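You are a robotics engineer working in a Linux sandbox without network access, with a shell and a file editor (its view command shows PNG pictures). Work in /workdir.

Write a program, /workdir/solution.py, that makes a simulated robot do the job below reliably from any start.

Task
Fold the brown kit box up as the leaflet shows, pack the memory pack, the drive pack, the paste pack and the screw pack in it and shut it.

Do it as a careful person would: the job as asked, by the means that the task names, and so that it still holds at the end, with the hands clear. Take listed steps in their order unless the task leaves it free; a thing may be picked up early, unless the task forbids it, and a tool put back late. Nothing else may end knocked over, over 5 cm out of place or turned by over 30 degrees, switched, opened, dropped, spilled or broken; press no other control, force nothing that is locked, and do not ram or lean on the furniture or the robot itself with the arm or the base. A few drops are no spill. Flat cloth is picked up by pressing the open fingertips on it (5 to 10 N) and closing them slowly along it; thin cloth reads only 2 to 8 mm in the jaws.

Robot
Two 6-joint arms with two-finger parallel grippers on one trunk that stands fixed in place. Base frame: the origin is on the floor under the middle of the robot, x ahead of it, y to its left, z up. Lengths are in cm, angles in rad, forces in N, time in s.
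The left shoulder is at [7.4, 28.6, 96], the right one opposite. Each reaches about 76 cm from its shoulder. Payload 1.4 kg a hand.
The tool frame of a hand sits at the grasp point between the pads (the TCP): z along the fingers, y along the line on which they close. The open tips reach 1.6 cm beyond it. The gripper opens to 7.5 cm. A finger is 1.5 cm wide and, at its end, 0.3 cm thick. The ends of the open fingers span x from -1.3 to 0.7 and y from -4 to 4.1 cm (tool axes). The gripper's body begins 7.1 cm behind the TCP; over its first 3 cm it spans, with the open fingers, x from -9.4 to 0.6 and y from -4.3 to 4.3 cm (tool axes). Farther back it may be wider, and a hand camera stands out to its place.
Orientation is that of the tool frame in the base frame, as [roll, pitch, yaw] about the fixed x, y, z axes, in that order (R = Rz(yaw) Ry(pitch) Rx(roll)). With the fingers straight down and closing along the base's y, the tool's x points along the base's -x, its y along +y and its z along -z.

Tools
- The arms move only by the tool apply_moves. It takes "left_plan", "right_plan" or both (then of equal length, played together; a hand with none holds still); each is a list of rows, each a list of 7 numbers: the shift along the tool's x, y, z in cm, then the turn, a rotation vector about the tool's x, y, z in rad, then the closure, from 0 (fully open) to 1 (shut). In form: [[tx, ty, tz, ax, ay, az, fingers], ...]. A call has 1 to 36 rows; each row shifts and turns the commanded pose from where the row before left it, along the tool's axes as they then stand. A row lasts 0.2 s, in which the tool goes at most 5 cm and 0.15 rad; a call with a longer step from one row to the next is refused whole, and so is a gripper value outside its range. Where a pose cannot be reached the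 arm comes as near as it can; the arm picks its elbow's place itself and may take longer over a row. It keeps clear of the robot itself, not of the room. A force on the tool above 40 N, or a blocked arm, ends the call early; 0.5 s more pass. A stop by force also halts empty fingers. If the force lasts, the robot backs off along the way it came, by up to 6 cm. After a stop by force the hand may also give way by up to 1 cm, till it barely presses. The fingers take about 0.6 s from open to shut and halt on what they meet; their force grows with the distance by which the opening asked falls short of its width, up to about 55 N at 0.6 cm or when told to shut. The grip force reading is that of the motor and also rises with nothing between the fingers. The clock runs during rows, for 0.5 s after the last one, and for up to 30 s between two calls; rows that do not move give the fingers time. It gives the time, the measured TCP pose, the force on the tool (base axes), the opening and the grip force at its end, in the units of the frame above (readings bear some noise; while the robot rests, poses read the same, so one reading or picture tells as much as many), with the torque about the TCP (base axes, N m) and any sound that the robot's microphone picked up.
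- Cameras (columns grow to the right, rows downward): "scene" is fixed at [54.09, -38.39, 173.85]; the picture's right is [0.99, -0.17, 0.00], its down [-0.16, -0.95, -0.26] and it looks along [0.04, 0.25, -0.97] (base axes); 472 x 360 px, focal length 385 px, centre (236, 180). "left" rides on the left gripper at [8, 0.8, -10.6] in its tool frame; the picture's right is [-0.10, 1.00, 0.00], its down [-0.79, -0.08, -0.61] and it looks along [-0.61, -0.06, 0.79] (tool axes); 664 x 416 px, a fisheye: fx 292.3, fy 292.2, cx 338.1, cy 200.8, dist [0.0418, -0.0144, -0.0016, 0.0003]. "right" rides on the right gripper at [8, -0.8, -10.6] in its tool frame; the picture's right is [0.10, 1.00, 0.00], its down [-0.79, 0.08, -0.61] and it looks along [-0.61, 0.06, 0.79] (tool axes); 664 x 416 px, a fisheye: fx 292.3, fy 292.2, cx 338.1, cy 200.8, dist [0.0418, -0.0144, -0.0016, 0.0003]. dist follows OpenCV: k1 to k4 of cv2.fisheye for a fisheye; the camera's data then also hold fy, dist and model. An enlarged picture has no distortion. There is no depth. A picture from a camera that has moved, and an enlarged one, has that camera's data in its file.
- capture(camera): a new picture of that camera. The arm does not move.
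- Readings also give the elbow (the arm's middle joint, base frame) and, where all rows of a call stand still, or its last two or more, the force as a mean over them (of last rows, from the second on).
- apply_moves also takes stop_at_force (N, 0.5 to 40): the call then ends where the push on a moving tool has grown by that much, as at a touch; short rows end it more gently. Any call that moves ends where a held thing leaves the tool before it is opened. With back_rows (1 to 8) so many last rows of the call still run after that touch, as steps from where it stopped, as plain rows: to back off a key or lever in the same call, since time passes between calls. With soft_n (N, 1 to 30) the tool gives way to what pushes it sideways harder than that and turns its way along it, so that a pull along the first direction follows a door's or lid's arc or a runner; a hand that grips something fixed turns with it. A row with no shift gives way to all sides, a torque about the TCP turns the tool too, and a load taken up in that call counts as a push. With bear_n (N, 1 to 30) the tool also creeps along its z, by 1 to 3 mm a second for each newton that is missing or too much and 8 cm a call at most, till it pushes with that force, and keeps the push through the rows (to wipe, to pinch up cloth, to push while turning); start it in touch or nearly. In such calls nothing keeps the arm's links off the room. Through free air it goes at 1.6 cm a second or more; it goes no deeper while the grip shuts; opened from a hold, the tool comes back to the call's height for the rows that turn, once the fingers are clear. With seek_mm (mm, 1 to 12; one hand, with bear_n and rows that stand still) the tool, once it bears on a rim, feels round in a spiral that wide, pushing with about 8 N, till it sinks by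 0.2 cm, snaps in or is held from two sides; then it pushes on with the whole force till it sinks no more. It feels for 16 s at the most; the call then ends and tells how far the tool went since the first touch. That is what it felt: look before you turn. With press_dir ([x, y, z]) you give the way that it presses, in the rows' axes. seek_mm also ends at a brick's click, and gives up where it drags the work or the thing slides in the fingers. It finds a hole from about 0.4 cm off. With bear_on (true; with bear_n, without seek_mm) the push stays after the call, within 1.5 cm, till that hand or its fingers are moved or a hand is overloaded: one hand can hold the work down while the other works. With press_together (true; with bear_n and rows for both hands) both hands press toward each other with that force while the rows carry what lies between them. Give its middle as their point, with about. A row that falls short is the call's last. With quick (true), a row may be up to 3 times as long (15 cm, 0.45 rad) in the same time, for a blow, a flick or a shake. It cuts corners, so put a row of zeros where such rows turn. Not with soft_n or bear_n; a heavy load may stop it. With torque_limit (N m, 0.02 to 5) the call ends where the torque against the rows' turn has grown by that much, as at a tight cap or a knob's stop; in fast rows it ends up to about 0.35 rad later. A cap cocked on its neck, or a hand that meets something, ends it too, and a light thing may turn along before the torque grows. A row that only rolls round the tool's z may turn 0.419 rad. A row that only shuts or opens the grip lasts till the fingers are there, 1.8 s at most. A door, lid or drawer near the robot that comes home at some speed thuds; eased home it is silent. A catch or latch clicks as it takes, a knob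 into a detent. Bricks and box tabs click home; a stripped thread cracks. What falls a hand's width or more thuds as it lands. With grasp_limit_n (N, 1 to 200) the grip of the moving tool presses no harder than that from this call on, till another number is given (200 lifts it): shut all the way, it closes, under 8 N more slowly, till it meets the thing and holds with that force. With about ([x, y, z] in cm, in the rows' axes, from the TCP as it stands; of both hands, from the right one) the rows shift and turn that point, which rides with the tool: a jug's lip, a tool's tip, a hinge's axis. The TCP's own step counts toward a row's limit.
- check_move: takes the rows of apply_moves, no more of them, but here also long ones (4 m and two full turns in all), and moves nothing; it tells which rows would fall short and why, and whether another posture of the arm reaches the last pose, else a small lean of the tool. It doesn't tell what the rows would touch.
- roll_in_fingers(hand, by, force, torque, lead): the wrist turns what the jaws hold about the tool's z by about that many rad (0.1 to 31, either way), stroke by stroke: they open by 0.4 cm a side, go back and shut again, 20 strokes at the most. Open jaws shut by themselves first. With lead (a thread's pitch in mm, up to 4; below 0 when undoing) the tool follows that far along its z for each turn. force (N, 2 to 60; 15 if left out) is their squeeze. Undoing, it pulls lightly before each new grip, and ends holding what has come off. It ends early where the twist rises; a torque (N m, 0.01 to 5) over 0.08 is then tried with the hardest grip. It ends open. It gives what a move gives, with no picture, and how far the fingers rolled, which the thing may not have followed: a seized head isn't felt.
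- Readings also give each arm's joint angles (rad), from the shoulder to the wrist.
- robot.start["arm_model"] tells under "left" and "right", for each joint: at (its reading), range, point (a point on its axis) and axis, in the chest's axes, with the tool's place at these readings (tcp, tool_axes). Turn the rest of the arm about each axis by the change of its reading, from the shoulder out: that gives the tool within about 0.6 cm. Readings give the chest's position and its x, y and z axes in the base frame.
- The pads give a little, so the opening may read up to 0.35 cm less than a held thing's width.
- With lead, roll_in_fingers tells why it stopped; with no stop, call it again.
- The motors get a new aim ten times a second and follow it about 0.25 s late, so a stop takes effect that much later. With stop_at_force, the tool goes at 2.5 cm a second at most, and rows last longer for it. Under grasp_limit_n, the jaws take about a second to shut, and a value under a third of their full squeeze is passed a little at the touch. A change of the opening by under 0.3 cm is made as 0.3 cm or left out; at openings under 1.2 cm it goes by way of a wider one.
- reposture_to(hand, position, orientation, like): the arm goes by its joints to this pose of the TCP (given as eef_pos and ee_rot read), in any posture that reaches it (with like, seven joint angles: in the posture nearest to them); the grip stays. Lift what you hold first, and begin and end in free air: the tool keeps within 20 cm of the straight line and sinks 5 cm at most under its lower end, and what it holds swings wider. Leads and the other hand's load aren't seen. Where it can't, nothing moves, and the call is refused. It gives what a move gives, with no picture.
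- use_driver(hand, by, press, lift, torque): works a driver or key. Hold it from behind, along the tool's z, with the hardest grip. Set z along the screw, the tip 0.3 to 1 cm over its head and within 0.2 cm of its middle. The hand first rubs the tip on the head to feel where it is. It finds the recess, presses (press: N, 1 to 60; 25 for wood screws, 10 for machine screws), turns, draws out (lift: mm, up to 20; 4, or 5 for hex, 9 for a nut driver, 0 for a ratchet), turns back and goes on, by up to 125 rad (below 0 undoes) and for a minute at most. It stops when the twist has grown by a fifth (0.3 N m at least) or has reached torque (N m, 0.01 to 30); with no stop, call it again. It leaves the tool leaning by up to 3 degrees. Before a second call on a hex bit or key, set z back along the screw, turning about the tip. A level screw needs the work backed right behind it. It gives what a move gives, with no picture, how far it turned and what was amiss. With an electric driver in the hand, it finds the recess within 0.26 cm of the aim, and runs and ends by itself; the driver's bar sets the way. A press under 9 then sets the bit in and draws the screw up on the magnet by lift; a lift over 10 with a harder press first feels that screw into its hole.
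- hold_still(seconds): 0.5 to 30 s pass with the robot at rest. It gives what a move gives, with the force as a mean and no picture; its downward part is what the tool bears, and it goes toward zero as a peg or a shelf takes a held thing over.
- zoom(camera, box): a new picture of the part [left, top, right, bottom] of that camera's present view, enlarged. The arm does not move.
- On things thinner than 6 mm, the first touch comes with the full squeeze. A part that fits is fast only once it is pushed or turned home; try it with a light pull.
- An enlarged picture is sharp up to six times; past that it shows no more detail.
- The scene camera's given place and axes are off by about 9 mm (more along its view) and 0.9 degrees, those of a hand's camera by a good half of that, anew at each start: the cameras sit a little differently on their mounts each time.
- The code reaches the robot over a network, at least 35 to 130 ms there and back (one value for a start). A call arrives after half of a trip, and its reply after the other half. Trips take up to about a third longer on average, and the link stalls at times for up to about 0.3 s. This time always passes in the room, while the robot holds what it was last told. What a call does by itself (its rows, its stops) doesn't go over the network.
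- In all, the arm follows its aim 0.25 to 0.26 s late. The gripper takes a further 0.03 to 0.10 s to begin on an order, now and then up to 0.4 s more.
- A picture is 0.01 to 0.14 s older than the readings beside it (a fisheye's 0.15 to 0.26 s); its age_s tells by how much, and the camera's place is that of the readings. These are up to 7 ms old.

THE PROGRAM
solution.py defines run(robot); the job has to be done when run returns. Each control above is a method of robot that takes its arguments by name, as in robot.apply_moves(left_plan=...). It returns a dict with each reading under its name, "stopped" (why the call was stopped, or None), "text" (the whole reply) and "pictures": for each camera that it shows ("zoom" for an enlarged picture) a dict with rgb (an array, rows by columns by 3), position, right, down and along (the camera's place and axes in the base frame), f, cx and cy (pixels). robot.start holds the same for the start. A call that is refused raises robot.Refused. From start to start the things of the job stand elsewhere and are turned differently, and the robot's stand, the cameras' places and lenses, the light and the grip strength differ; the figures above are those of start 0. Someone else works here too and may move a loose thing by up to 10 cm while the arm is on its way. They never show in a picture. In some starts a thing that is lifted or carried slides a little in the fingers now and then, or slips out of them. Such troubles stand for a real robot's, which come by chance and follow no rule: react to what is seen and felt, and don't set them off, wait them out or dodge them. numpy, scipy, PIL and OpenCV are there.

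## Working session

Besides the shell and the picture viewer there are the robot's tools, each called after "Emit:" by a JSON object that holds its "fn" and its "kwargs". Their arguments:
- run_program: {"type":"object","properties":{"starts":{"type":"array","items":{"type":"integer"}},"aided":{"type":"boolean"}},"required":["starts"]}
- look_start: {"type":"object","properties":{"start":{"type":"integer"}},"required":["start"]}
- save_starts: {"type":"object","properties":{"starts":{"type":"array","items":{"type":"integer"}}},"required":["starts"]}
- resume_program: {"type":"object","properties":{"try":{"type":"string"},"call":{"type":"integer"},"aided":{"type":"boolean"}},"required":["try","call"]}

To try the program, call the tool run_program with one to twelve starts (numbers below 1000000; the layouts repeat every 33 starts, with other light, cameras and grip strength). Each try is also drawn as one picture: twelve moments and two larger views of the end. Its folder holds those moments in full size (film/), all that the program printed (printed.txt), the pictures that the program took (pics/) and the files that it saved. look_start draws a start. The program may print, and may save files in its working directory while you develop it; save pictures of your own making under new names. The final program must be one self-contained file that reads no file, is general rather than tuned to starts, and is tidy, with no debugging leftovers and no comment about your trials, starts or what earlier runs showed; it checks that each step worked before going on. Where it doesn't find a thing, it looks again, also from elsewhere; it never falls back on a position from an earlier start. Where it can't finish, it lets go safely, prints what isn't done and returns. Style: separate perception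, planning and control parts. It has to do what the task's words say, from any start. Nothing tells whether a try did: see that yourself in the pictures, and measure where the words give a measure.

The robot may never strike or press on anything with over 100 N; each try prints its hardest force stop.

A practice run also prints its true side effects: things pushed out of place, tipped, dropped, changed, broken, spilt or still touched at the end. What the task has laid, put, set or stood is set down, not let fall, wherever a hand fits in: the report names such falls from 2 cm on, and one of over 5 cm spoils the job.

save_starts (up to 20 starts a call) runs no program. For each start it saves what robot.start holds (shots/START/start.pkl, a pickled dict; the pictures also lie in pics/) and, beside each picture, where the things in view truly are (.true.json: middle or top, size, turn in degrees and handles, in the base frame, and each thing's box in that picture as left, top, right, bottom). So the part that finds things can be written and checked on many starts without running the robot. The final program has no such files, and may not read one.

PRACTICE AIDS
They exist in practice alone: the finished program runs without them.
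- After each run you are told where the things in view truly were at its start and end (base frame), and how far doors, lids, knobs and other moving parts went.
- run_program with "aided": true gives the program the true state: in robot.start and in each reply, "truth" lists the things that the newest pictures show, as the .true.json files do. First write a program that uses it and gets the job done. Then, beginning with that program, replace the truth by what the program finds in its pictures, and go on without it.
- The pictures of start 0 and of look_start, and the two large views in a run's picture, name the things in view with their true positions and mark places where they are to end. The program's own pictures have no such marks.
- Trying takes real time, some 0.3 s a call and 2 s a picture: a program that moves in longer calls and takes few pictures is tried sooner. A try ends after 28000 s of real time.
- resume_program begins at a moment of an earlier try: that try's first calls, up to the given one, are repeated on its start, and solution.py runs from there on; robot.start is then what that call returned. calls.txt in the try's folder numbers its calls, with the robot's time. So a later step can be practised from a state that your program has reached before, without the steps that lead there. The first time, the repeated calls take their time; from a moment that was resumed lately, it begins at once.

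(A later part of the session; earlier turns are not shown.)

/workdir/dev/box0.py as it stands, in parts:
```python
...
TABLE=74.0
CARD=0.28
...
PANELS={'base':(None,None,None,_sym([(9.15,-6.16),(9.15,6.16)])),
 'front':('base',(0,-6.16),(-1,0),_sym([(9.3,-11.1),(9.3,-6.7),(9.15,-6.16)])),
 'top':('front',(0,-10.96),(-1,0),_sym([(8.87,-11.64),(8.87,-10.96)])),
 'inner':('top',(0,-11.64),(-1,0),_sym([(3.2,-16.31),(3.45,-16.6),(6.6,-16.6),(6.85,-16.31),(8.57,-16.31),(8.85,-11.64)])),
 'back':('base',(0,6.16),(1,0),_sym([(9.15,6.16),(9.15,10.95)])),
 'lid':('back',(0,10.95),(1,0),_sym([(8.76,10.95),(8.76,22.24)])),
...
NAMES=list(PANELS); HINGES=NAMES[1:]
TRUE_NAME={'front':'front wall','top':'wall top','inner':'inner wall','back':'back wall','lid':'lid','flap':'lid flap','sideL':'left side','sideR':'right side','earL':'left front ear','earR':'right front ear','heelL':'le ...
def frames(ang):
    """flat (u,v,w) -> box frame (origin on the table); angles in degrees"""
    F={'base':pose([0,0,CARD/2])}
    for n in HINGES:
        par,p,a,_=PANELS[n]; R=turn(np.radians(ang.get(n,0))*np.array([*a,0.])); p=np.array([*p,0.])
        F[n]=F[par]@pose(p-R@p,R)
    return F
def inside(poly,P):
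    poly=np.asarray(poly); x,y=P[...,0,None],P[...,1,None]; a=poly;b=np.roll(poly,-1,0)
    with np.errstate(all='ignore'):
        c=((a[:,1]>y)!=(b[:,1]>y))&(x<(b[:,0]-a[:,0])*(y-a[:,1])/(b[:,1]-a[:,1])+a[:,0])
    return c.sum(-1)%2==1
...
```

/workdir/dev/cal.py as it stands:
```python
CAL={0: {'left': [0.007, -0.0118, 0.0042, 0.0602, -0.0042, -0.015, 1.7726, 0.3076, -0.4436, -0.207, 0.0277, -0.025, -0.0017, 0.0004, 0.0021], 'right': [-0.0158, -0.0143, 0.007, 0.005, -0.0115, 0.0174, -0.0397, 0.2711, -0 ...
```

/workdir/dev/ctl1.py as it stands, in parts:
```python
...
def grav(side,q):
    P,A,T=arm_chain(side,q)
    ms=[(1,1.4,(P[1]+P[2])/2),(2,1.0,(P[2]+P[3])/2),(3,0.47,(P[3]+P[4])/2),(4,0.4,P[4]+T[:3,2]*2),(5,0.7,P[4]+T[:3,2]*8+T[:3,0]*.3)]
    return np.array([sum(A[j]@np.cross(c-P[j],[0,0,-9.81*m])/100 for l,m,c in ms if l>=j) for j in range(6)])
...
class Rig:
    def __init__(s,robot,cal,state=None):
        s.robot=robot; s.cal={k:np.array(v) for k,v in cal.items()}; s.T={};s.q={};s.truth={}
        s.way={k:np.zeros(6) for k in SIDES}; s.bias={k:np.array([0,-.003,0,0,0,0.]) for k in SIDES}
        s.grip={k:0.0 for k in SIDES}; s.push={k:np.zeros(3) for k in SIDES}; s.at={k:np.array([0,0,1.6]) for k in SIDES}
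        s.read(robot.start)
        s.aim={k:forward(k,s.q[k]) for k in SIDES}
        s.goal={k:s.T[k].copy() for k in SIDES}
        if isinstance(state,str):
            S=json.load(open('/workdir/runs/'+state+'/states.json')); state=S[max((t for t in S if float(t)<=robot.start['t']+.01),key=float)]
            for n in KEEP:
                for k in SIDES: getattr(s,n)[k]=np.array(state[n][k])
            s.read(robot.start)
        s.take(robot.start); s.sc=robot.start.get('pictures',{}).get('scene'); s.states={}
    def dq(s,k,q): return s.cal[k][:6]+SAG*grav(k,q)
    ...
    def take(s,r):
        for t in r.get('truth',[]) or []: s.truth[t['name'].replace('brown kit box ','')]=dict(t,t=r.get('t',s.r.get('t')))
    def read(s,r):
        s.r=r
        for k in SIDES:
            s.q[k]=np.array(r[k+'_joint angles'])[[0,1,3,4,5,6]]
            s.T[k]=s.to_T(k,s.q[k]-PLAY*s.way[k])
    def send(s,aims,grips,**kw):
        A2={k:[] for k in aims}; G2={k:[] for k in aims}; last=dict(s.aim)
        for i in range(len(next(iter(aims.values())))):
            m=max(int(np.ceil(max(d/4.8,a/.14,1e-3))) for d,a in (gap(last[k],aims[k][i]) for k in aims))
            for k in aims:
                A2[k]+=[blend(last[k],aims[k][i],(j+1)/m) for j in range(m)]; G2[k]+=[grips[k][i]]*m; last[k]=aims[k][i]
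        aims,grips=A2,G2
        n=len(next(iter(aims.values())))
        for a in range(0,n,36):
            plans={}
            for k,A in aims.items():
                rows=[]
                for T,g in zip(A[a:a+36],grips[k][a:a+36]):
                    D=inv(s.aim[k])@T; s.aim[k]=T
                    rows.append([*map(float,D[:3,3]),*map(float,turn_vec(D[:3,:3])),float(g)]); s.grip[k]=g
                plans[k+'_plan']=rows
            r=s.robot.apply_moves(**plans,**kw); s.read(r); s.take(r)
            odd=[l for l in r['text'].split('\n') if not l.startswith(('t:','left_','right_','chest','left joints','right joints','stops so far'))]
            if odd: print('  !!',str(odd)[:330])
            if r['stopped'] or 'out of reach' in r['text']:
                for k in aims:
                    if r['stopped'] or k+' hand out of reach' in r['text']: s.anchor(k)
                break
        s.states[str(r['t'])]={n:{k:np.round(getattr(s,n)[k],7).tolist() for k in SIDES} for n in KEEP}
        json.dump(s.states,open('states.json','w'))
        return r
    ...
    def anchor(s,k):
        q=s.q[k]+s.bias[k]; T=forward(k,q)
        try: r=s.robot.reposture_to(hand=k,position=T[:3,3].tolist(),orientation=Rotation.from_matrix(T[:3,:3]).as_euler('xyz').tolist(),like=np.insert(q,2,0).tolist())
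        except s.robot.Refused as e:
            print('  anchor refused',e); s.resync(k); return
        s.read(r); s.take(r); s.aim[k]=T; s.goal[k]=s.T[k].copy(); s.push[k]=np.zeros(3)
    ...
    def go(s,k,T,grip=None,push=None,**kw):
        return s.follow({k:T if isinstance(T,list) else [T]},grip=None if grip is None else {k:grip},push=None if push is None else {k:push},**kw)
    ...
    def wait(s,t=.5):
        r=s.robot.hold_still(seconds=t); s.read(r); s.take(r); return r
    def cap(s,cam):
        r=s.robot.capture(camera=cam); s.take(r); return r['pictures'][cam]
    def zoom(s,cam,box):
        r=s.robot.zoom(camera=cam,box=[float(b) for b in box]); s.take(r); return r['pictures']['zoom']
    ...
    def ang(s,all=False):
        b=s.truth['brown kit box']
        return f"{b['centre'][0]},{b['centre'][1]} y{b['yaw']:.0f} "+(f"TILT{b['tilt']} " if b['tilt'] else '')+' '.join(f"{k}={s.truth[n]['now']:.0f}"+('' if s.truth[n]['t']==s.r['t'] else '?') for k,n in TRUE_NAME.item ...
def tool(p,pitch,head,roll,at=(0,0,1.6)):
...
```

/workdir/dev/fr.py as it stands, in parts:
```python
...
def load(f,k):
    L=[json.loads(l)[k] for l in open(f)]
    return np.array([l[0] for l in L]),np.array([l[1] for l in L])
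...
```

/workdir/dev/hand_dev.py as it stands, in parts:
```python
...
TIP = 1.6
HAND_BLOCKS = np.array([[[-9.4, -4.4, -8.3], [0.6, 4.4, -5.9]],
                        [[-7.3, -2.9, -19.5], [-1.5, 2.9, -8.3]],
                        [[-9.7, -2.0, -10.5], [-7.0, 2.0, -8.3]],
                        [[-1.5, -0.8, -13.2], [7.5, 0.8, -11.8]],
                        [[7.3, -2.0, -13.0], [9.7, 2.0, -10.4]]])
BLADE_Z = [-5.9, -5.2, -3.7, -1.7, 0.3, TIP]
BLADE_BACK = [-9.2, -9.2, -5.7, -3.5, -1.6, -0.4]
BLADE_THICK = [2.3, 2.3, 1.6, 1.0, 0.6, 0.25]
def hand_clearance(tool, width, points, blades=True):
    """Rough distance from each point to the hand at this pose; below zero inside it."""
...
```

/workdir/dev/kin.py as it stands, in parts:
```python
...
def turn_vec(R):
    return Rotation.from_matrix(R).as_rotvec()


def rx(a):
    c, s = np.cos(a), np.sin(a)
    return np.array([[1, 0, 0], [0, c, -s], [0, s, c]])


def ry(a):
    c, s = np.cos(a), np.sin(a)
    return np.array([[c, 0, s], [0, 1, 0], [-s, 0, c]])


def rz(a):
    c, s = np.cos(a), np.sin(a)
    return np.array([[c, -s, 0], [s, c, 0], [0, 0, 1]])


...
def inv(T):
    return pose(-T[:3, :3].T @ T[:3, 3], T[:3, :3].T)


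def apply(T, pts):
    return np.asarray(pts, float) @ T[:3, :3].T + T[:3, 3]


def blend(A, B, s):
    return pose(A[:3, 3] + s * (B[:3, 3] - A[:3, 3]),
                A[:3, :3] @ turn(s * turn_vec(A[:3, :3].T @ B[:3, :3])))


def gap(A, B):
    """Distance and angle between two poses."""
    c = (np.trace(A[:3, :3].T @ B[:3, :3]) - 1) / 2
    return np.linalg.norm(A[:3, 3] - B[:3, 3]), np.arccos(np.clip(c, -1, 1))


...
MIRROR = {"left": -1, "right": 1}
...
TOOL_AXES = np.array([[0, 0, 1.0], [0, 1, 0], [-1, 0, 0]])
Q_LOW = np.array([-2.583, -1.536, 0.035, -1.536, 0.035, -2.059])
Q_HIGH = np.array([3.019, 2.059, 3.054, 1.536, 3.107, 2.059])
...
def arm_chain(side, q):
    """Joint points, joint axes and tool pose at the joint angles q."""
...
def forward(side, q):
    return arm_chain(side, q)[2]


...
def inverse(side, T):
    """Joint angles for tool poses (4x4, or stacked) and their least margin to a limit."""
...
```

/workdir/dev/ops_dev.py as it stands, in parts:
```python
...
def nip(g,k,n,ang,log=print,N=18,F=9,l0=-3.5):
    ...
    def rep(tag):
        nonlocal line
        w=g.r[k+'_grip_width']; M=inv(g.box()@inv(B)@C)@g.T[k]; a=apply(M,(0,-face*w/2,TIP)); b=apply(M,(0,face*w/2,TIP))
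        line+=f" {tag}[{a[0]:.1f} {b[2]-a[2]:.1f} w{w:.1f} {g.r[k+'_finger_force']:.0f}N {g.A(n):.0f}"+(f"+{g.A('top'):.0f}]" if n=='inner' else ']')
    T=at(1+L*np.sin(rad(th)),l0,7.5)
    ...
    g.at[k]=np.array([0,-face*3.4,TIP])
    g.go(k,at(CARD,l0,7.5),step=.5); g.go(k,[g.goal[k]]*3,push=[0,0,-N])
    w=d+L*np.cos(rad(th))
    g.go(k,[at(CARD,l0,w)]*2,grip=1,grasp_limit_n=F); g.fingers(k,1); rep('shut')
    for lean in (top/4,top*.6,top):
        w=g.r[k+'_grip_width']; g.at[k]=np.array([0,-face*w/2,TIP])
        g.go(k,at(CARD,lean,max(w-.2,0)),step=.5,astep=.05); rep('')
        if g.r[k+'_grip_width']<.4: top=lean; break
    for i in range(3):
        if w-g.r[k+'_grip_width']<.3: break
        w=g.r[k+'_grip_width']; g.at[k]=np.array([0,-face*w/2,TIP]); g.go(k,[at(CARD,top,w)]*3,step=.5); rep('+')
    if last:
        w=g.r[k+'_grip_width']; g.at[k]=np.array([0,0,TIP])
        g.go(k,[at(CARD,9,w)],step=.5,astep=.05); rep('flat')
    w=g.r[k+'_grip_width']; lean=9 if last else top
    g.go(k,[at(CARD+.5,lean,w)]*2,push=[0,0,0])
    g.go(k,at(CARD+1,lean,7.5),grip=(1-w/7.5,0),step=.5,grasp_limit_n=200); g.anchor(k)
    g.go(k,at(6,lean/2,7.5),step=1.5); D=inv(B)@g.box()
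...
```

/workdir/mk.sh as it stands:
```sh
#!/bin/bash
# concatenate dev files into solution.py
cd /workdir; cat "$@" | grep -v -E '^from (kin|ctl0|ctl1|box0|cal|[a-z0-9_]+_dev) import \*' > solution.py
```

```bash
cd /workdir
cat > dev/arms_dev.py <<'EOF'
from kin import *
from hand_dev import *
from collections import namedtuple
# ---------------------------------------------------------------- control of the arms

SIDES = ("left", "right")
OTHER = {"left": "right", "right": "left"}
OPEN = 7.5
STIFFNESS = np.array([80, 80, 80, 10, 10, 10.0])
FRICTION = np.array([0.0048, 0.015, 0.008, 0.007, 0.007, 0.0078])
SAG = np.array([0, 0.001, 0.0015, 0.0045, 0.002, 0])
PLAY = np.array([0.003, 0.001, 0, 0, 0.001, 0])
DOWN = np.array([0, 0, -1.0])

Way = namedtuple("Way", "pose width force at", defaults=(OPEN, np.zeros(3), np.array([0, 0, TIP])))
Way.__doc__ = "A place on a hand's way: pose, opening, the force to exert and its point in the tool frame."


def weight_torques(side, q):
    points, axes, T = arm_chain(side, q)
    centres = np.array([(points[1] + points[2]) / 2, (points[2] + points[3]) / 2, (points[3] + points[4]) / 2,
                        points[4] + 2 * T[:3, 2], points[4] + 8 * T[:3, 2] + 0.3 * T[:3, 0]])
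    masses = np.triu(np.ones((6, 6)))[:, 1:] * [1.4, 1.0, 0.47, 0.4, 0.7]
    lever = masses @ centres - masses.sum(1)[:, None] * points
    return 0.0981 * (axes[:, 1] * lever[:, 0] - axes[:, 0] * lever[:, 1])


def lead(side, q, way):
    """How far the soft joints must be told to go beyond q to exert the way's force."""
    if not np.any(way.force):
        return np.zeros(6)
    points, axes, T = arm_chain(side, q)
    return np.cross(axes, apply(T, way.at) - points) @ way.force / 100 / STIFFNESS


class Arm:
    """One arm: its errors, where it is, and what it was last told."""

    def __init__(self, side):
        self.side = side
        self.errors = np.zeros(15)
        self.moving = np.zeros(6)
        self.bias = np.array([0, -0.003, 0, 0, 0, 0])
        self.q = self.width = self.squeeze = self.aim = self.goal = None

    def read(self, reply):
        self.q = np.array(reply[self.side + "_joint angles"])[[0, 1, 3, 4, 5, 6]]
        self.width = reply[self.side + "_grip_width"]
        self.squeeze = reply[self.side + "_finger_force"]

    def joints_for(self, T):
        q = inverse(self.side, pose(-self.errors[6:9]) @ T)[0]
        return q - self.errors[:6] - SAG * weight_torques(self.side, q)

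    def pose_at(self, q, errors=None):
        errors = self.errors if errors is None else errors
        return pose(errors[6:9]) @ forward(self.side, q + errors[:6] + SAG * weight_torques(self.side, q))

    @property
    def rest(self):
        return self.q - PLAY * self.moving

    @property
    def pose(self):
        return self.pose_at(self.rest)

    def felt(self):
        """The force that the hand exerts, from how far the joints trail their aims."""
        trail = inverse(self.side, self.aim)[0] - self.q - self.bias - self.moving * FRICTION
        points, axes, T = arm_chain(self.side, self.q)
        J = np.cross(axes, apply(T, self.goal.at) - points) / 100
        spread = np.array([0.002, 0.004, 0.004, 0.004, 0.003, 0.003])
        return np.linalg.lstsq(J / (STIFFNESS * spread)[:, None], trail / spread, rcond=None)[0]

    def rows_for(self, stops, counts, by_joints):
        """Aims and openings that lead through the stops, allowing for friction and the wanted forces."""
        last = self.goal
        x = self.joints_for(last.pose) if np.any(last.force) else self.rest
        rows, run = [], np.zeros(6)
        for stop, count in zip(stops, counts):
            q0, q1 = self.joints_for(last.pose), self.joints_for(stop.pose)
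            for s in np.arange(1, count + 1) / count:
                q = q0 + s * (q1 - q0) if by_joints else self.joints_for(blend(last.pose, stop.pose, s))
                mix = Way(None, *(np.add(a, s * np.subtract(b, a)) for a, b in zip(last[1:], stop[1:])))
                step = q - x
                moves = np.abs(step) > 0.001
                run = np.where(moves, np.where(np.sign(step) == self.moving, run, 0) + np.abs(step), run)
                self.moving = np.where(moves, np.sign(step), self.moving)
                x = np.where(moves, q, x)
                aim = x + lead(self.side, q, mix) + self.bias + self.moving * (FRICTION + PLAY)
                rows.append((forward(self.side, np.clip(aim, Q_LOW + 0.003, Q_HIGH - 0.003)), mix.width))
            last = stop
        self.goal = last
        return rows, x, run


class Rig:
    """Both arms, moved along ways given in true base coordinates."""

    def __init__(self, robot):
        self.robot = robot
        self.arms = {side: Arm(side) for side in SIDES}
        self.read(robot.start)
        for arm in self.arms.values():
            arm.aim, arm.goal = forward(arm.side, arm.q), Way(arm.pose)

    def __getitem__(self, side):
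        return self.arms[side]

    def read(self, reply):
        for arm in self.arms.values():
            arm.read(reply)
        return reply

    def follow(self, ways, step=2.0, turn_step=0.08, by_joints=False, **options):
        """Move the hands through their lists of stops together. Tells whether they got through."""
        counts = []
        for i in range(len(next(iter(ways.values())))):
            count = 1
            for side, stops in ways.items():
                last = stops[i - 1] if i else self[side].goal
                far, angle = gap(last.pose, stops[i].pose)
                count = max(count, far / step, angle / turn_step, np.linalg.norm(stops[i].force - last.force) / 5)
            counts.append(int(np.ceil(count * (1.4 if by_joints else 1))))
        plans = {side: self[side].rows_for(stops, counts, by_joints) for side, stops in ways.items()}
        if not self.send({side: plan[0] for side, plan in plans.items()}, **options):
            return False
        for side, (_, q, run) in plans.items():
            arm = self[side]
            if not np.any(arm.goal.force):
                arm.bias = arm.bias + np.where(run > 0.008, 0.3 * np.clip(q - arm.rest, -0.01, 0.01), 0)
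        return True

    def move(self, side, *stops, **options):
        return self.follow({side: list(stops)}, **options)

    def send(self, aims, **options):
        rows = {side: [] for side in aims}
        for i in range(len(next(iter(aims.values())))):
            gaps = [gap(self[side].aim, aims[side][i][0]) for side in aims]
            parts = int(np.ceil(max(max(far / 4.8, angle / 0.14, 0.001) for far, angle in gaps)))
            for side in aims:
                arm, (T, width) = self[side], aims[side][i]
                start = arm.aim
                for j in range(parts):
                    now = blend(start, T, (j + 1) / parts)
                    D, arm.aim = inv(arm.aim) @ now, now
                    closure = float(np.clip(1 - width / OPEN, 0, 1))
                    rows[side].append([*D[:3, 3].tolist(), *turn_vec(D[:3, :3]).tolist(), closure])
        for first in range(0, len(next(iter(rows.values()))), 36):
            plans = {side + "_plan": rows[side][first:first + 36] for side in rows}
            reply = self.read(self.robot.apply_moves(**plans, **options))
            if reply["stopped"] or "out of reach" in reply["text"]:
                for side in aims:
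                    self.anchor(side)
                return False
        return True

    def anchor(self, side):
        """Let the arm rest where it is, so that its commanded pose is known again."""
        arm = self[side]
        q = np.clip(arm.q + arm.bias, Q_LOW + 0.003, Q_HIGH - 0.003)
        arm.aim = forward(side, q)
        try:
            self.read(self.robot.reposture_to(
                hand=side, position=arm.aim[:3, 3].tolist(), like=np.insert(q, 2, 0).tolist(),
                orientation=Rotation.from_matrix(arm.aim[:3, :3]).as_euler("xyz").tolist()))
        except self.robot.Refused:
            arm.aim = forward(side, arm.q)
        arm.goal = Way(arm.pose, arm.goal.width)

    def settle(self, side, within=0.12):
        arm = self[side]
        for _ in range(3):
            if gap(arm.pose, arm.goal.pose)[0] > within:
                self.move(side, arm.goal)

    def grip(self, side, width, **options):
        arm = self[side]
        arm.goal = arm.goal._replace(width=width)
        return self.send({side: [(arm.aim, width)]}, **options)

    def wait(self, seconds=0.5):
        self.read(self.robot.hold_still(seconds=seconds))
EOF
cat > dev/dbg_dev.py <<'EOF'
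from arms_dev import *
from box0 import *
import json,pickle,time
np.set_printoptions(precision=2,suppress=True,linewidth=170)
class Spy:
    """dev only: logs odd replies, keeps truth"""
    def __init__(s,robot):
        s.r=robot; s.start=robot.start; s.Refused=robot.Refused; s.truth={}; s.t=0; s.n=0; s.take(robot.start)
    def take(s,r):
        s.t=r.get('t',s.t); s.last=r
        for t in r.get('truth',[]) or []: s.truth[t['name'].replace('brown kit box ','')]=t
    def __getattr__(s,name):
        def call(**kw):
            try: r=getattr(s.r,name)(**kw)
            except s.Refused as e: print('  REFUSED',name,str(e)[:100]); raise
            s.take(r); s.n+=1
            if name in('apply_moves','reposture_to','hold_still'):
                odd=[l for l in r['text'].split('\n') if l and not l.startswith(('t:','left_','right_','chest','left joints','right joints','stops so far'))]
                if odd: print('  !!',s.t,str(odd)[:200])
            return r
        return call
    def box(s):
        b=s.truth['brown kit box']; return pose([*b['centre'][:2],74],rz(np.radians(b['yaw'])))
    def angles(s): return {n:s.truth[TRUE_NAME[n]]['now'] if TRUE_NAME[n] in s.truth else 0. for n in HINGES}
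    def say(s):
        b=s.truth['brown kit box']
        return f"{b['centre'][0]},{b['centre'][1]},{b['yaw']:.0f} "+(f"TILT{b['tilt']} " if b['tilt'] else '')+' '.join(f"{k}={v:.0f}" for k,v in s.angles().items() if abs(v)>.6)
def save_state(spy,rig,tag,extra=None):
    pickle.dump((spy.t,{k:dict(a.__dict__,goal=tuple(a.goal)) for k,a in rig.arms.items()},spy.truth,extra),open(f'state_{tag}.pkl','wb')); print('#',tag,'t',spy.t,'call',spy.n)
def load_state(spy,rig,run,tag):
    t,A,truth,extra=pickle.load(open(f'/workdir/runs/{run}/state_{tag}.pkl','rb'))
    for k,d in A.items(): rig[k].__dict__.update(d,goal=Way(*d['goal']))
    spy.truth=truth; spy.take(spy.start); return extra
def scene_at(spy,p,half):
    if not hasattr(scene_at,'c'): scene_at.c=spy.start.get('pictures',{}).get('scene') or spy.capture(camera='scene')['pictures']['scene']
    c=scene_at.c; d=np.asarray(p)-c['position'];z=d@c['along'];u=c['cx']+c['f']*(d@c['right'])/z;v=c['cy']+c['f']*(d@c['down'])/z;h=half*c['f']/z
    return spy.zoom(camera='scene',box=[float(x) for x in(max(0,u-h*1.3),max(0,v-h),min(472,u+h*1.3),min(360,v+h))])
EOF
cat > tmp/a.py <<'EOF'
import sys; sys.path.insert(0,'dev')
from arms_dev import *
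import ctl1,time
q=np.array([.3,.5,2,.5,1.2,.4]); print(ctl1.grav('left',q),weight_torques('left',q))
t=time.time()
for i in range(1000): arm_chain('left',q)
print(time.time()-t)
T=forward('left',q);t=time.time()
for i in range(1000): inverse('left',T)
print(time.time()-t)
EOF
python3 tmp/a.py; grep -c . runs/023_start9/calls.txt; grep -n capture runs/023_start9/calls.txt
```

```text
[ 0.    8.21  4.15  0.2   0.23 -0.01] [-0.    8.21  4.15  0.2   0.23 -0.01]
0.038735151290893555
0.03697013854980469
211
3:3 8.7 s capture
```

```bash
cd /workdir; cat > dev/plan_dev.py <<'EOF'
from arms_dev import *
from box0 import *
# ---------------------------------------------------------------- planning: room for the hands

rad = np.radians
BODY_FRONT = 17.0


def panel_points(name, step=0.8):
    poly = np.array(PANELS[name][3])
    rim = [np.linspace(a, b, int(np.ceil(np.linalg.norm(b - a) / step)), endpoint=False)
           for a, b in zip(poly, np.roll(poly, -1, 0))]
    low, high = poly.min(0), poly.max(0)
    grid = np.stack(np.meshgrid(np.arange(low[0] + 0.6, high[0], 1.2), np.arange(low[1] + 0.5, high[1], 1.2)), -1)
    grid = grid.reshape(-1, 2)
    flat = np.vstack(rim + [grid[inside(poly, grid)]])
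    return np.c_[flat, np.zeros(len(flat))]


PANEL_POINTS = {name: panel_points(name) for name in NAMES}


def standing(angles, skip=()):
    """Points of the card that stand above the table, in the box frame."""
    F = frames(angles)
    points = np.vstack([apply(F[name], PANEL_POINTS[name]) for name in NAMES if name not in skip])
    return points[points[:, 2] > 0.6]


def hand_skin(width):
    """Points on the hand's surface, in the tool frame; the fingers' ends are left out."""
    blades = [[x, s * (width / 2 + t), z] for z, back, thick in zip(BLADE_Z[:-1], BLADE_BACK, BLADE_THICK)
              for x in (back, back / 2, 0.55) for t in (0, thick) for s in (-1, 1)]
    corners = [[b[i, 0], b[j, 1], b[k, 2]] for b in HAND_BLOCKS for i in (0, 1) for j in (0, 1) for k in (0, 1)]
    return np.array(blades + corners)


def link_balls(side, q):
    """Centres of balls of radius LINK that cover the wrist and the forearm."""
    points = arm_chain(side, q)[0]
    return np.vstack([np.linspace(points[4], points[3], 3), np.linspace(points[3], points[2], 8)[1:]])


LINK = 4.0
Posture = namedtuple("Posture", "pose width skin links")


def posture(arm, q, width):
    T = arm.pose_at(q)
    return Posture(T, width, apply(T, hand_skin(width)), link_balls(arm.side, q))


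def apart(a, b):
    """The least distance between two arms."""
    links = np.linalg.norm(a.links[:, None] - b.links, axis=-1).min() - 2 * LINK
    return min(links, *(min(hand_clearance(p.pose, p.width, o.skin).min(),
                            hand_clearance(p.pose, p.width, o.links).min() - LINK) for p, o in ((a, b), (b, a))))


def postures(arm, way):
    """Where the arm stands at this stop and, if it pushes, where it is told to go."""
    q = arm.joints_for(way.pose)
    qs = [q, q + lead(arm.side, q, way)] if np.any(way.force) else [q]
    return [posture(arm, q, way.width) for q in qs]


def slack(arm, way):
    """Least margin of the joints to their ends and of the hand to the robot's body."""
    reach = inverse(arm.side, pose(-arm.errors[6:9]) @ way.pose)[1]
    if reach < -0.1:
        return reach
    q = arm.joints_for(way.pose)
    least = reach + 0.05
    for q in (q, q + lead(arm.side, q, way)):
        skin = apply(forward(arm.side, q), hand_skin(way.width))
        near = skin[np.abs(skin[:, 1]) < 47, 0]
        least = min(least, (q - Q_LOW).min(), (Q_HIGH - q).min(), 2.95 - q[2],
                    0.08 + 0.1 * (near.min(initial=99) - BODY_FRONT))
    return least


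class Room:
    """What the hands have to keep clear of."""

    def __init__(self):
        self.box = None
        self.angles = {}
        self.things = np.zeros((0, 3))

    def card(self, angles=None, skip=(), box=None):
        box = self.box if box is None else box
        if box is None:
            return np.zeros((0, 3))
        return apply(box, standing({**self.angles, **(angles or {})}, skip))

    def clear(self, stand, card, margin=0.3):
        if stand.skin[:, 2].min() < TABLE + min(margin, 0.3):
            return False
        if len(card) and hand_clearance(stand.pose, stand.width, card).min() < margin:
            return False
        if len(self.things):
            near = self.things[np.linalg.norm(self.things - stand.pose[:3, 3], axis=1) < 30]
            if len(near) and hand_clearance(stand.pose, stand.width, near).min() < 1.5:
                return False
            tall = self.things[self.things[:, 2] > stand.links[:, 2].min() - 6]
            if len(tall) and np.linalg.norm(tall[:, None] - stand.links, axis=-1).min() < LINK + 1.5:
                return False
        return True


def raised(T, height):
    return pose([0, 0, max(0, TABLE + height - apply(T, [0, 0, TIP])[2])]) @ T


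def backed(T, far):
    return T @ pose([0, 0, -far])


def tool_pose(tip, pitch=90, heading=0, roll=0, at=(0, 0, TIP)):
    """Fingers pointing `pitch` degrees below the level toward `heading`; at roll 0 the camera is underneath."""
    R = rz(rad(heading)) @ ry(rad(pitch)) @ TOOL_AXES @ rz(rad(roll))
    return pose(np.asarray(tip, float) - R @ np.asarray(at, float), R)


def park_pose(side):
    return tool_pose([30, -38 * MIRROR[side], TABLE + 19], 80, -20 * MIRROR[side])


def route(rig, room, side, goal, width):
    """Poses through which the arm can go by its joints to the goal without touching anything."""
    arm, other = rig[side], rig[OTHER[side]]
    rival = [posture(other, other.q, other.width)] + postures(other, other.goal)[1:]
    card, start = room.card(), arm.goal.pose
    known = {}

    def leg(A, B):
        key = (id(A), id(B))
        if key not in known:
            qa, qb = arm.joints_for(A), arm.joints_for(B)
            far, angle = gap(A, B)
            known[key] = B is goal or slack(arm, Way(B, width)) > 0.03
            for s in np.linspace(0, 1, int(max(far, angle * 12)) // 2 + 3)[1:-1]:
                if not known[key]:
                    break
                stand = posture(arm, qa + s * (qb - qa), width)
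                free = min(gap(stand.pose, start)[0], gap(stand.pose, goal)[0])
                known[key] = (room.clear(stand, card, min(1.5, 0.3 * free - 0.5))
                              and stand.skin[np.abs(stand.skin[:, 1]) < 47, 0].min(initial=99) > BODY_FRONT - 1.5 + min(2, 0.3 * free)
                              and apply(stand.pose, [0, 0, TIP])[2] > TABLE + min(3, 0.3 * free)
                              and min(apart(stand, r) for r in rival) > min(2, 0.3 + 0.3 * free))
        return known[key]

    def exits(T):
        return [T, raised(T, 8), backed(T, 7), raised(T, 14), backed(T, 13), raised(backed(T, 7), 22)]

    outs, ins = exits(start), exits(goal)
    middle = pose((start[:3, 3] + goal[:3, 3]) / 2)
    vias = [None, park_pose(side)] + [raised(tool_pose([max(middle[0, 3], 33), y, TABLE], 75), height)
                                      for height in (13, 24) for y in (middle[1, 3], -22 * MIRROR[side])]
    options = sorted((i + j + 3 * k, i, j, k) for i in range(len(outs)) for j in range(len(ins)) for k in range(len(vias)))
    for _, i, j, k in options:
        stops = [T for T in (start, outs[i], vias[k], ins[j], goal) if T is not None]
        stops = [T for n, T in enumerate(stops) if n == 0 or T is not stops[n - 1]]
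        if all(leg(A, B) for A, B in zip(stops, stops[1:])):
            return stops[1:]
    return None
EOF
cat > dev/fold_dev.py <<'EOF'
from plan_dev import *
import itertools
# ---------------------------------------------------------------- planning: strokes
CREASE={'sideL':((-9.15,0),(-1,0),4.78),'sideR':((9.15,0),(1,0),4.78),'wingL':((-8.76,18),(-1,0),3.89),'wingR':((8.76,18),(1,0),3.89),'flap':((0,22.24),(0,1),3.9),'inner':((0,-11.3),(0,-1),5.0)}
ALONG={'sideL':(0,-3,3),'sideR':(0,-3,3),'wingL':(0,),'wingR':(0,),'flap':(0,-3,3,-5.5,5.5),'inner':(0,-2,2)}
HOLD_ON={'base':[(u,v) for u in (-4,-2,0,2,4) for v in (-4,-2,0,2,4)],'lid':[(u,v) for u in (-4,-2,0,2,4) for v in (12,14,16,18)]}
Stroke=namedtuple('Stroke','side ways folds moving note')
def crease(n,along=0):
    p,o,L=CREASE[n]; o=np.array([*o,0.]); t=np.cross([0,0,1],o)
    return pose(np.array([*p,0])+along*t,np.stack([o,t,[0,0,1]],1)),L
def family(name):
    return [name]+[m for n in HINGES if PANELS[n][0]==name for m in family(n)]
def sweep_ways(C,L,rest,mode,face,lean,tilt,F=7):
    """from the flap's free edge up and over until it lies on its parent"""
    G=np.array([[-1,0,0],[0,1,0],[0,0,-1.]]) if mode=='edge' else np.array([[0,face,0],[face,0,0],[0,0,-1.]])
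    width={'edge':3.0 if tilt==0 else 0,'pad':OPEN,'back':0}[mode]
    def way(x,z,fx=0,fz=0,lean=lean):
        R=ry(-rad(lean))@rx(rad(tilt))@G
        low=-0.4*np.sign(R[2,0])*min(1,abs(tilt)/10)
        at=np.array({'edge':[0.4,0,TIP],'pad':[low,face*width/2,TIP],'back':[low,-face*.25,TIP]}[mode])
        return Way(C@pose(np.array([x,0,z])-R@at,R),width,C[:3,:3]@[fx,0,fz],at)
    r=rad(rest); x0=L*np.cos(r); gap_=L*np.sin(r); z0=max(0,gap_-1.2); hold=gap_-z0; down=-3*(z0==0)
    ways=[way(x0+.6,gap_+1.5),way(x0+.5,z0),way(x0+.4,z0,0,down),way(x0+.1,z0,-F*np.cos(r)*(1 if rest<20 else .5),down)]; folds=[rest]*4
    for a in (4,12,22,34,46):
        if a>rest+3:
            f=F*np.interp(a,[12,46],[1,.45])*(1 if rest<20 else .6); t=rad(a)
            ways.append(way(L*np.cos(t)+.1,L*np.sin(t)-hold,-f*np.cos(t),-f*np.sin(t)*.6+.5)); folds.append(a)
    R=.62*L
    for a in (70,95,120,145,165):
        if a>rest+10:
            t=rad(a); ways.append(way(R*np.cos(t),.14+R*np.sin(t)+.15*(a>100),-2*np.sin(t),2*min(0,np.cos(t)))); folds.append(a)
    ways+=[way(-R,.55,0,-7),way(-R,.7),way(-R+.6,2.6),way(.8,L+.8),way(1.2,L+2.5)]; folds+=[178,175,130,95,90]
    return ways,folds
def stroke_fits(rig,room,stroke,box,margin=0.08):
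    arm=rig[stroke.side]; least=9
    for w in stroke.ways:
        least=min(least,slack(arm,w))
        if least<margin: return None
    stands=[postures(arm,w) for w in stroke.ways]
    card=room.card(skip=stroke.moving,box=box)
    if not all(room.clear(s[0],card) for s in stands): return None
    return least,[p for s in stands for p in s]
def flap_strokes(rig,room,name,box,modes=('pad','edge'),sides=SIDES):
    rest=room.angles.get(name,0); options=[]
    for side,along,mode in itertools.product(sides,ALONG[name],modes):
        for face,lean,tilt in itertools.product((1,) if mode=='edge' else (1,-1),{'pad':(-7,-14),'edge':(-8,0,8,15),'back':(-15,-8,0)}[mode],(0,-10,10,-20,20,-30,30)):
            options.append((abs(along)*.5+abs(tilt)*.15+max(0,lean)*.25+(mode=='edge')*(1+2*(tilt!=0)),side,along,mode,face,lean,tilt))
    for cost,side,along,mode,face,lean,tilt in sorted(options):
        C,L=crease(name,along); ways,folds=sweep_ways(box@C,L,rest,mode,face,lean,tilt)
        stroke=Stroke(side,ways,[{name:a} for a in folds],family(name),(along,mode,face,lean,tilt))
        fit=stroke_fits(rig,room,stroke,box)
        if fit: yield stroke,fit[1]
def hold_ways(box,spot,jaws,tilt,width,press,side_force):
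    R=rz(rad(jaws))@ry(rad(tilt))@np.diag([-1,1,-1.])
    at=np.array([-0.4*np.sign(R[2,0])*min(1,abs(tilt)/10),0,TIP]); T=box@pose(np.array([*spot,CARD])-R@at,R)
    return [Way(pose([0,0,1.5])@T,width,at=at),Way(T,width,at=at),Way(T,width,DOWN*press,at),Way(T,width,DOWN*press+side_force,at)]
def holder_for(rig,room,stroke,stands,box,spots,press=14):
    side=OTHER[stroke.side]; arm=rig[side]
    hard=max(stroke.ways,key=lambda w:np.hypot(*w.force[:2])); F=hard.force*[1,1,0]; P=apply(hard.pose,hard.at)
    card=np.vstack([room.card(f,box=box) for f in stroke.folds[::2]])
    options=[]
    for spot,jaws,tilt in itertools.product(spots,range(0,360,15),(0,-15,15,-28,28,-40,40)):
        w=hold_ways(box,spot,jaws,tilt,6.0,press,-F*.7)
        q,m=inverse(side,w[1].pose)
        if m>.1:
            d=apply(box,[*spot,0])-P
            options.append((abs(np.cross(d,F)[2])*.15+np.linalg.norm(d[:2])*.15+abs(tilt)*.03-6*min(m,.4),len(options),w,(spot,jaws,tilt)))
    for cost,_,w,note in sorted(options):
        if min(slack(arm,x) for x in w[1:])<.08: continue
        mine=postures(arm,w[3])
        for i,s in enumerate(stands):
            if min(apart(m,s) for m in mine)<1.8:
                stands.insert(0,stands.pop(i)); break
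        else:
            if all(room.clear(postures(arm,x)[0],card,.6) for x in w[:2]): return Stroke(side,w,None,None,note)
def plan_flap(rig,room,name,box=None,tries=6,**kw):
    box=room.box if box is None else box
    for stroke,stands in itertools.islice(flap_strokes(rig,room,name,box,**kw),tries):
        h=holder_for(rig,room,stroke,stands,box,HOLD_ON[PANELS[name][0]])
        if h: return stroke,h
EOF
cat > dev/fake.py <<'EOF'
import sys,pickle,json; sys.path.insert(0,'dev'); sys.path.insert(0,'.')
from maps import truth
class Fake:
    def __init__(s,n): s.start=pickle.load(open(f'shots/{n}/start.pkl','rb')); s.start['truth']=list(truth(n).values())
EOF
cat > tmp/a.py <<'EOF'
import sys,time; sys.path.insert(0,'dev')
from fake import Fake
from fold_dev import *
rig=Rig(Fake(9)); room=Room()
for B in [(38,10,-42),(34,10,-42),(34,12,-25),(33,8,-60)]:
    room.box=pose([B[0],B[1],74],rz(rad(B[2]))); room.angles={}
    for n in ('sideL','sideR','wingL','wingR','flap'):
        t=time.time(); p=plan_flap(rig,room,n)
        print(B,n,p and (p[0].side,p[0].note,p[1].note),round(time.time()-t,1)); room.angles[n]=85
EOF
python3 tmp/a.py
```

```text
(38, 10, -42) sideL ('left', (0, 'pad', 1, -14, 0), ((4, -4), 0, 28)) 11.0
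(38, 10, -42) sideR None 22.9
(38, 10, -42) wingL ('left', (0, 'pad', 1, -14, 0), ((4, 12), 90, -40)) 0.4
(38, 10, -42) wingR None 1.7
(38, 10, -42) flap None 2.0
(34, 10, -42) sideL ('left', (-3, 'pad', 1, -14, 0), ((4, 0), 345, 28)) 2.4
(34, 10, -42) sideR None 30.9
(34, 10, -42) wingL ('left', (0, 'pad', 1, -14, 0), ((4, 12), 90, -40)) 0.5
(34, 10, -42) wingR None 2.7
(34, 10, -42) flap None 2.5
(34, 12, -25) sideL ('left', (-3, 'pad', 1, -7, 0), ((4, -2), 105, -40)) 2.7
(34, 12, -25) sideR None 22.0
(34, 12, -25) wingL ('left', (0, 'pad', 1, -14, 0), ((4, 12), 90, -40)) 0.4
(34, 12, -25) wingR None 2.5
(34, 12, -25) flap None 2.3
(33, 8, -60) sideL ('left', (0, 'pad', 1, -7, 0), ((4, -4), 0, 28)) 4.5
(33, 8, -60) sideR None 34.5
(33, 8, -60) wingL ('left', (0, 'pad', 1, -14, 0), ((4, 14), 135, -40)) 0.5
(33, 8, -60) wingR None 16.8
(33, 8, -60) flap None 4.6
```

```bash
cd /workdir; python3 - <<'EOF'
s=open('dev/ops_dev.py').read()
s=s.replace("""{g.r[k+'_finger_force']:.0f}N {g.A(n):.0f}\"""","""{g.r[k+'_finger_force']:.0f}N {(C[:3,:3].T@g.felt(k))[::2].round(0)} {g.A(n):.0f}\"""")
s=s.replace("for i in range(3):\n        if w-g.r[k+'_grip_width']<.3: break","for i in range(6):\n        if w-g.r[k+'_grip_width']<.15: break")
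open('dev/ops_dev.py','w').write(s)
EOF
cat > dev/e5.py <<'EOF'
def run(robot):
    g=Rig(robot,CAL[9],'023_start9'); g.cap('scene')
    for n in ('sideL','wingL','flap'):
        for i in range(2):
            a=angles(g)
            if a.get(n,0)>78: break
            if not nip(g,'left',n,a,N=15,F=4): break
    g.wait(20); print(g.ang())
EOF
./mk.sh dev/kin.py dev/box0.py dev/cal.py dev/hand_dev.py dev/ctl1.py dev/ops_dev.py dev/e5.py; tail -3 runs/023_start9/calls.txt
```

```text
209 308.3 s reposture_to
210 309.9 s apply_moves
211 330.5 s hold_still
```

Emit:
{"fn": "resume_program", "kwargs": {"try": "023_start9", "call": 210, "aided": true}}

```text
start 9: the program ran to its end; ended at 434 s after 72 calls; force stops 1, the hardest at 40 N; side effects: none; picture: runs/024_start9/film.png
truly, at the start (base frame, cm): brown kit box middle [45.8, 12.2, 74.1], turned -29.0 degrees; memory pack middle [63.8, -6.5, 75.2], turned -46.0 degrees; brown kit box inside top [45.9, 12.3, 74.3], turned -29.0 degrees; drive pack middle [68.8, -1.6, 75.2], turned -46.0 degrees; paste pack middle [58.7, -11.3, 75.3], turned -46.0 degrees; screw pack middle [53.8, -15.9, 75.3], turned -46.0 degrees; brown kit box left front ear middle [31.5, 10.2, 74.1], turned to -0.0 degrees (shut 90.0, open 0.0); brown kit box left side middle [35.8, 17.8, 74.1], turned to 0.0 degrees (shut 90.0, open 0.0); brown kit box front wall middle [41.7, 4.7, 74.1], turned to -0.0 degrees (shut 90.0, open 0.0); brown kit box wall top middle [40.3, 2.3, 74.1], turned to -0.0 degrees (shut 90.0, open 0.0); brown kit box inner wall middle [39.0, -0.1, 74.1], turned to -0.0 degrees (shut 90.0, open 0.0); brown kit box left back ear middle [39.9, 25.2, 74.1], turned to 0.0 degrees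 (shut 90.0, open 0.0); brown kit box back wall middle [50.0, 19.7, 74.1], turned to -0.0 degrees (shut 90.0, open 0.0); brown kit box right front ear middle [51.7, -1.1, 74.1], turned to -0.0 degrees (shut 90.0, open 0.0); brown kit box left lid wing middle [45.0, 32.0, 74.1], turned to 0.0 degrees (shut 90.0, open 0.0); brown kit box right side middle [55.9, 6.5, 74.1], turned to 0.0 degrees (shut 90.0, open 0.0)
truly, at the end (base frame, cm): brown kit box middle [41.6, 1.4, 74.2], turned -39.0 degrees; memory pack middle [64.0, -6.7, 75.2], turned -45.0 degrees; brown kit box inside top [41.8, 1.6, 74.3], turned -39.0 degrees; drive pack middle [68.9, -1.7, 75.2], turned -45.0 degrees; paste pack middle [58.9, -11.5, 75.3], turned -45.0 degrees; screw pack middle [54.1, -16.2, 75.3], turned -45.0 degrees; brown kit box lid flap middle [55.8, 18.6, 76.1], turned to 92.2 degrees (shut 90.0, open 0.0); brown kit box lid middle [52.2, 14.3, 74.1], turned to -0.0 degrees (shut 90.0, open 0.0); brown kit box left lid wing middle [45.8, 20.0, 75.9], turned to 93.0 degrees (shut 90.0, open 0.0); brown kit box right lid wing middle [60.5, 7.8, 74.2], turned to 0.1 degrees (shut 90.0, open 0.0); brown kit box back wall middle [47.1, 8.1, 74.2], turned to 0.0 degrees (shut 90.0, open 0.0); brown kit box left back ear middle [38.4, 15.2, 75.3], turned to -0.0 degrees (shut 90.0, open 0.0); brown kit box right back ear middle [56.0, 0.7, 74.2], turned to 0.0 degrees (shut 90.0, open 0.0); brown kit box left side middle [32.9, 8.6, 75.3], turned to 28.1 degrees (shut 90.0, open 0.0); brown kit box right side middle [50.6, -5.9, 74.2], turned to 0.1 degrees (shut 90.0, open 0.0); goods tray middle [61.5, -9.2, 74.6], turned -45.0 degrees
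truly, parts that move: brown kit box left front ear turns from 90 (shut) to 0 (open) degrees: -0 at the start, -0 to -0 on the way, -0 at the end; brown kit box left side turns from 90 (shut) to 0 (open) degrees: 0 at the start, 0 to 55.7 on the way, 28.1 at the end; brown kit box front wall turns from 90 (shut) to 0 (open) degrees: -0 at the start, -0 to 0.1 on the way, 0 at the end; brown kit box wall top turns from 90 (shut) to 0 (open) degrees: -0 at the start, -0 to -0 on the way, -0 at the end; brown kit box inner wall turns from 90 (shut) to 0 (open) degrees: -0 at the start, -0 to -0 on the way, -0 at the end; brown kit box left back ear turns from 90 (shut) to 0 (open) degrees: 0 at the start, 0 to 0 on the way, -0 at the end; brown kit box back wall turns from 90 (shut) to 0 (open) degrees: -0 at the start, -0.1 to -0 on the way, 0 at the end; brown kit box right front ear turns from 90 (shut) to 0 (open) degrees: -0 at the start, -0 to -0 on the way, 0 at the end
sideL 25 d2.5 f-1 t0 l28 a0 N15 F4: shut[-2.2 0.2 w6.6 7N [ -0. -15.] 25] [-1.9 0.9 w6.2 7N [ -0. -16.] 35] [-1.5 1.7 w5.5 5N [ -0. -15.] 46] [-0.7 2.3 w4.6 4N [ -1. -14.] 55] +[-0.7 2.4 w4.6 4N [ -1. -15.] 56] -> 28 [ 1.4 -0. ] 0
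  !! ['stopped in row 4 (left hand): the force on the tool passed its limit at 40 N (the readings are from after the stop); the commanded pose is now the measured one']
sideL 28 d2.6 f-1 t0 l28 a0 N15 F4: shut[-2.3 0.3 w6.7 7N [ -1. -16.] 28] [-2.1 0.9 w6.3 5N [ -0. -16.] 37] [-1.7 1.7 w5.5 5N [ -0. -15.] 50] [-0.6 2.2 w5.0 0N [-1.  2.] 28] +[-0.8 1.2 w2.6 0N [-0. -0.] 28] +[-0.8 0.0 w0.0 16N [-0.  0.] 28] +[-1.8 0.0 w0.0 17N [-0. -1.] 28] -> 28 [0.6 0. ] 0
  !! ['stopped in row 2 (left hand): the held thing left the tool; the commanded pose is now the measured one']
wingL 45 d4.1 f-1 t-8 l22 a0 N15 F4: shut[-3.6 0.1 w5.4 2N [  0. -14.] 67] [-3.5 0.4 w4.2 1N [  0. -14.] 87] [-3.6 0.8 w3.4 7N [ -0. -14.] 113] [-3.8 1.1 w3.0 3N [ -1. -14.] 125] +[-3.7 1.0 w2.6 2N [ -0. -14.] 136] +[-3.6 0.6 w1.6 7N [ -0. -14.] 160] +[-3.6 0.6 w1.5 6N [ -1. -14.] 160] flat[-3.9 0.3 w1.8 6N [ -0. -15.] 168] -> 93 [0. 0.] -1
flap 42 d3.9 f1 t-8 l40 a2 N15 F4: shut[-3.7 0.1 w6.0 3N [  0. -13.] 59] [-3.7 0.7 w4.5 2N [  0. -13.] 88] [-3.7 1.2 w3.1 3N [ -0. -13.] 121] [-3.6 1.0 w1.5 0N [ -0. -14.] 153] +[-3.5 0.5 w0.8 32N [ -1. -14.] 163] +[-3.4 0.5 w0.8 31N [ -2. -14.] 163] flat[-2.8 0.2 w0.8 31N [ -1. -20.] 136] -> 92 [ 0.  -1.6] 1
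41.6,1.4 y-39 flap=92 sideL=28 wingL=93
```

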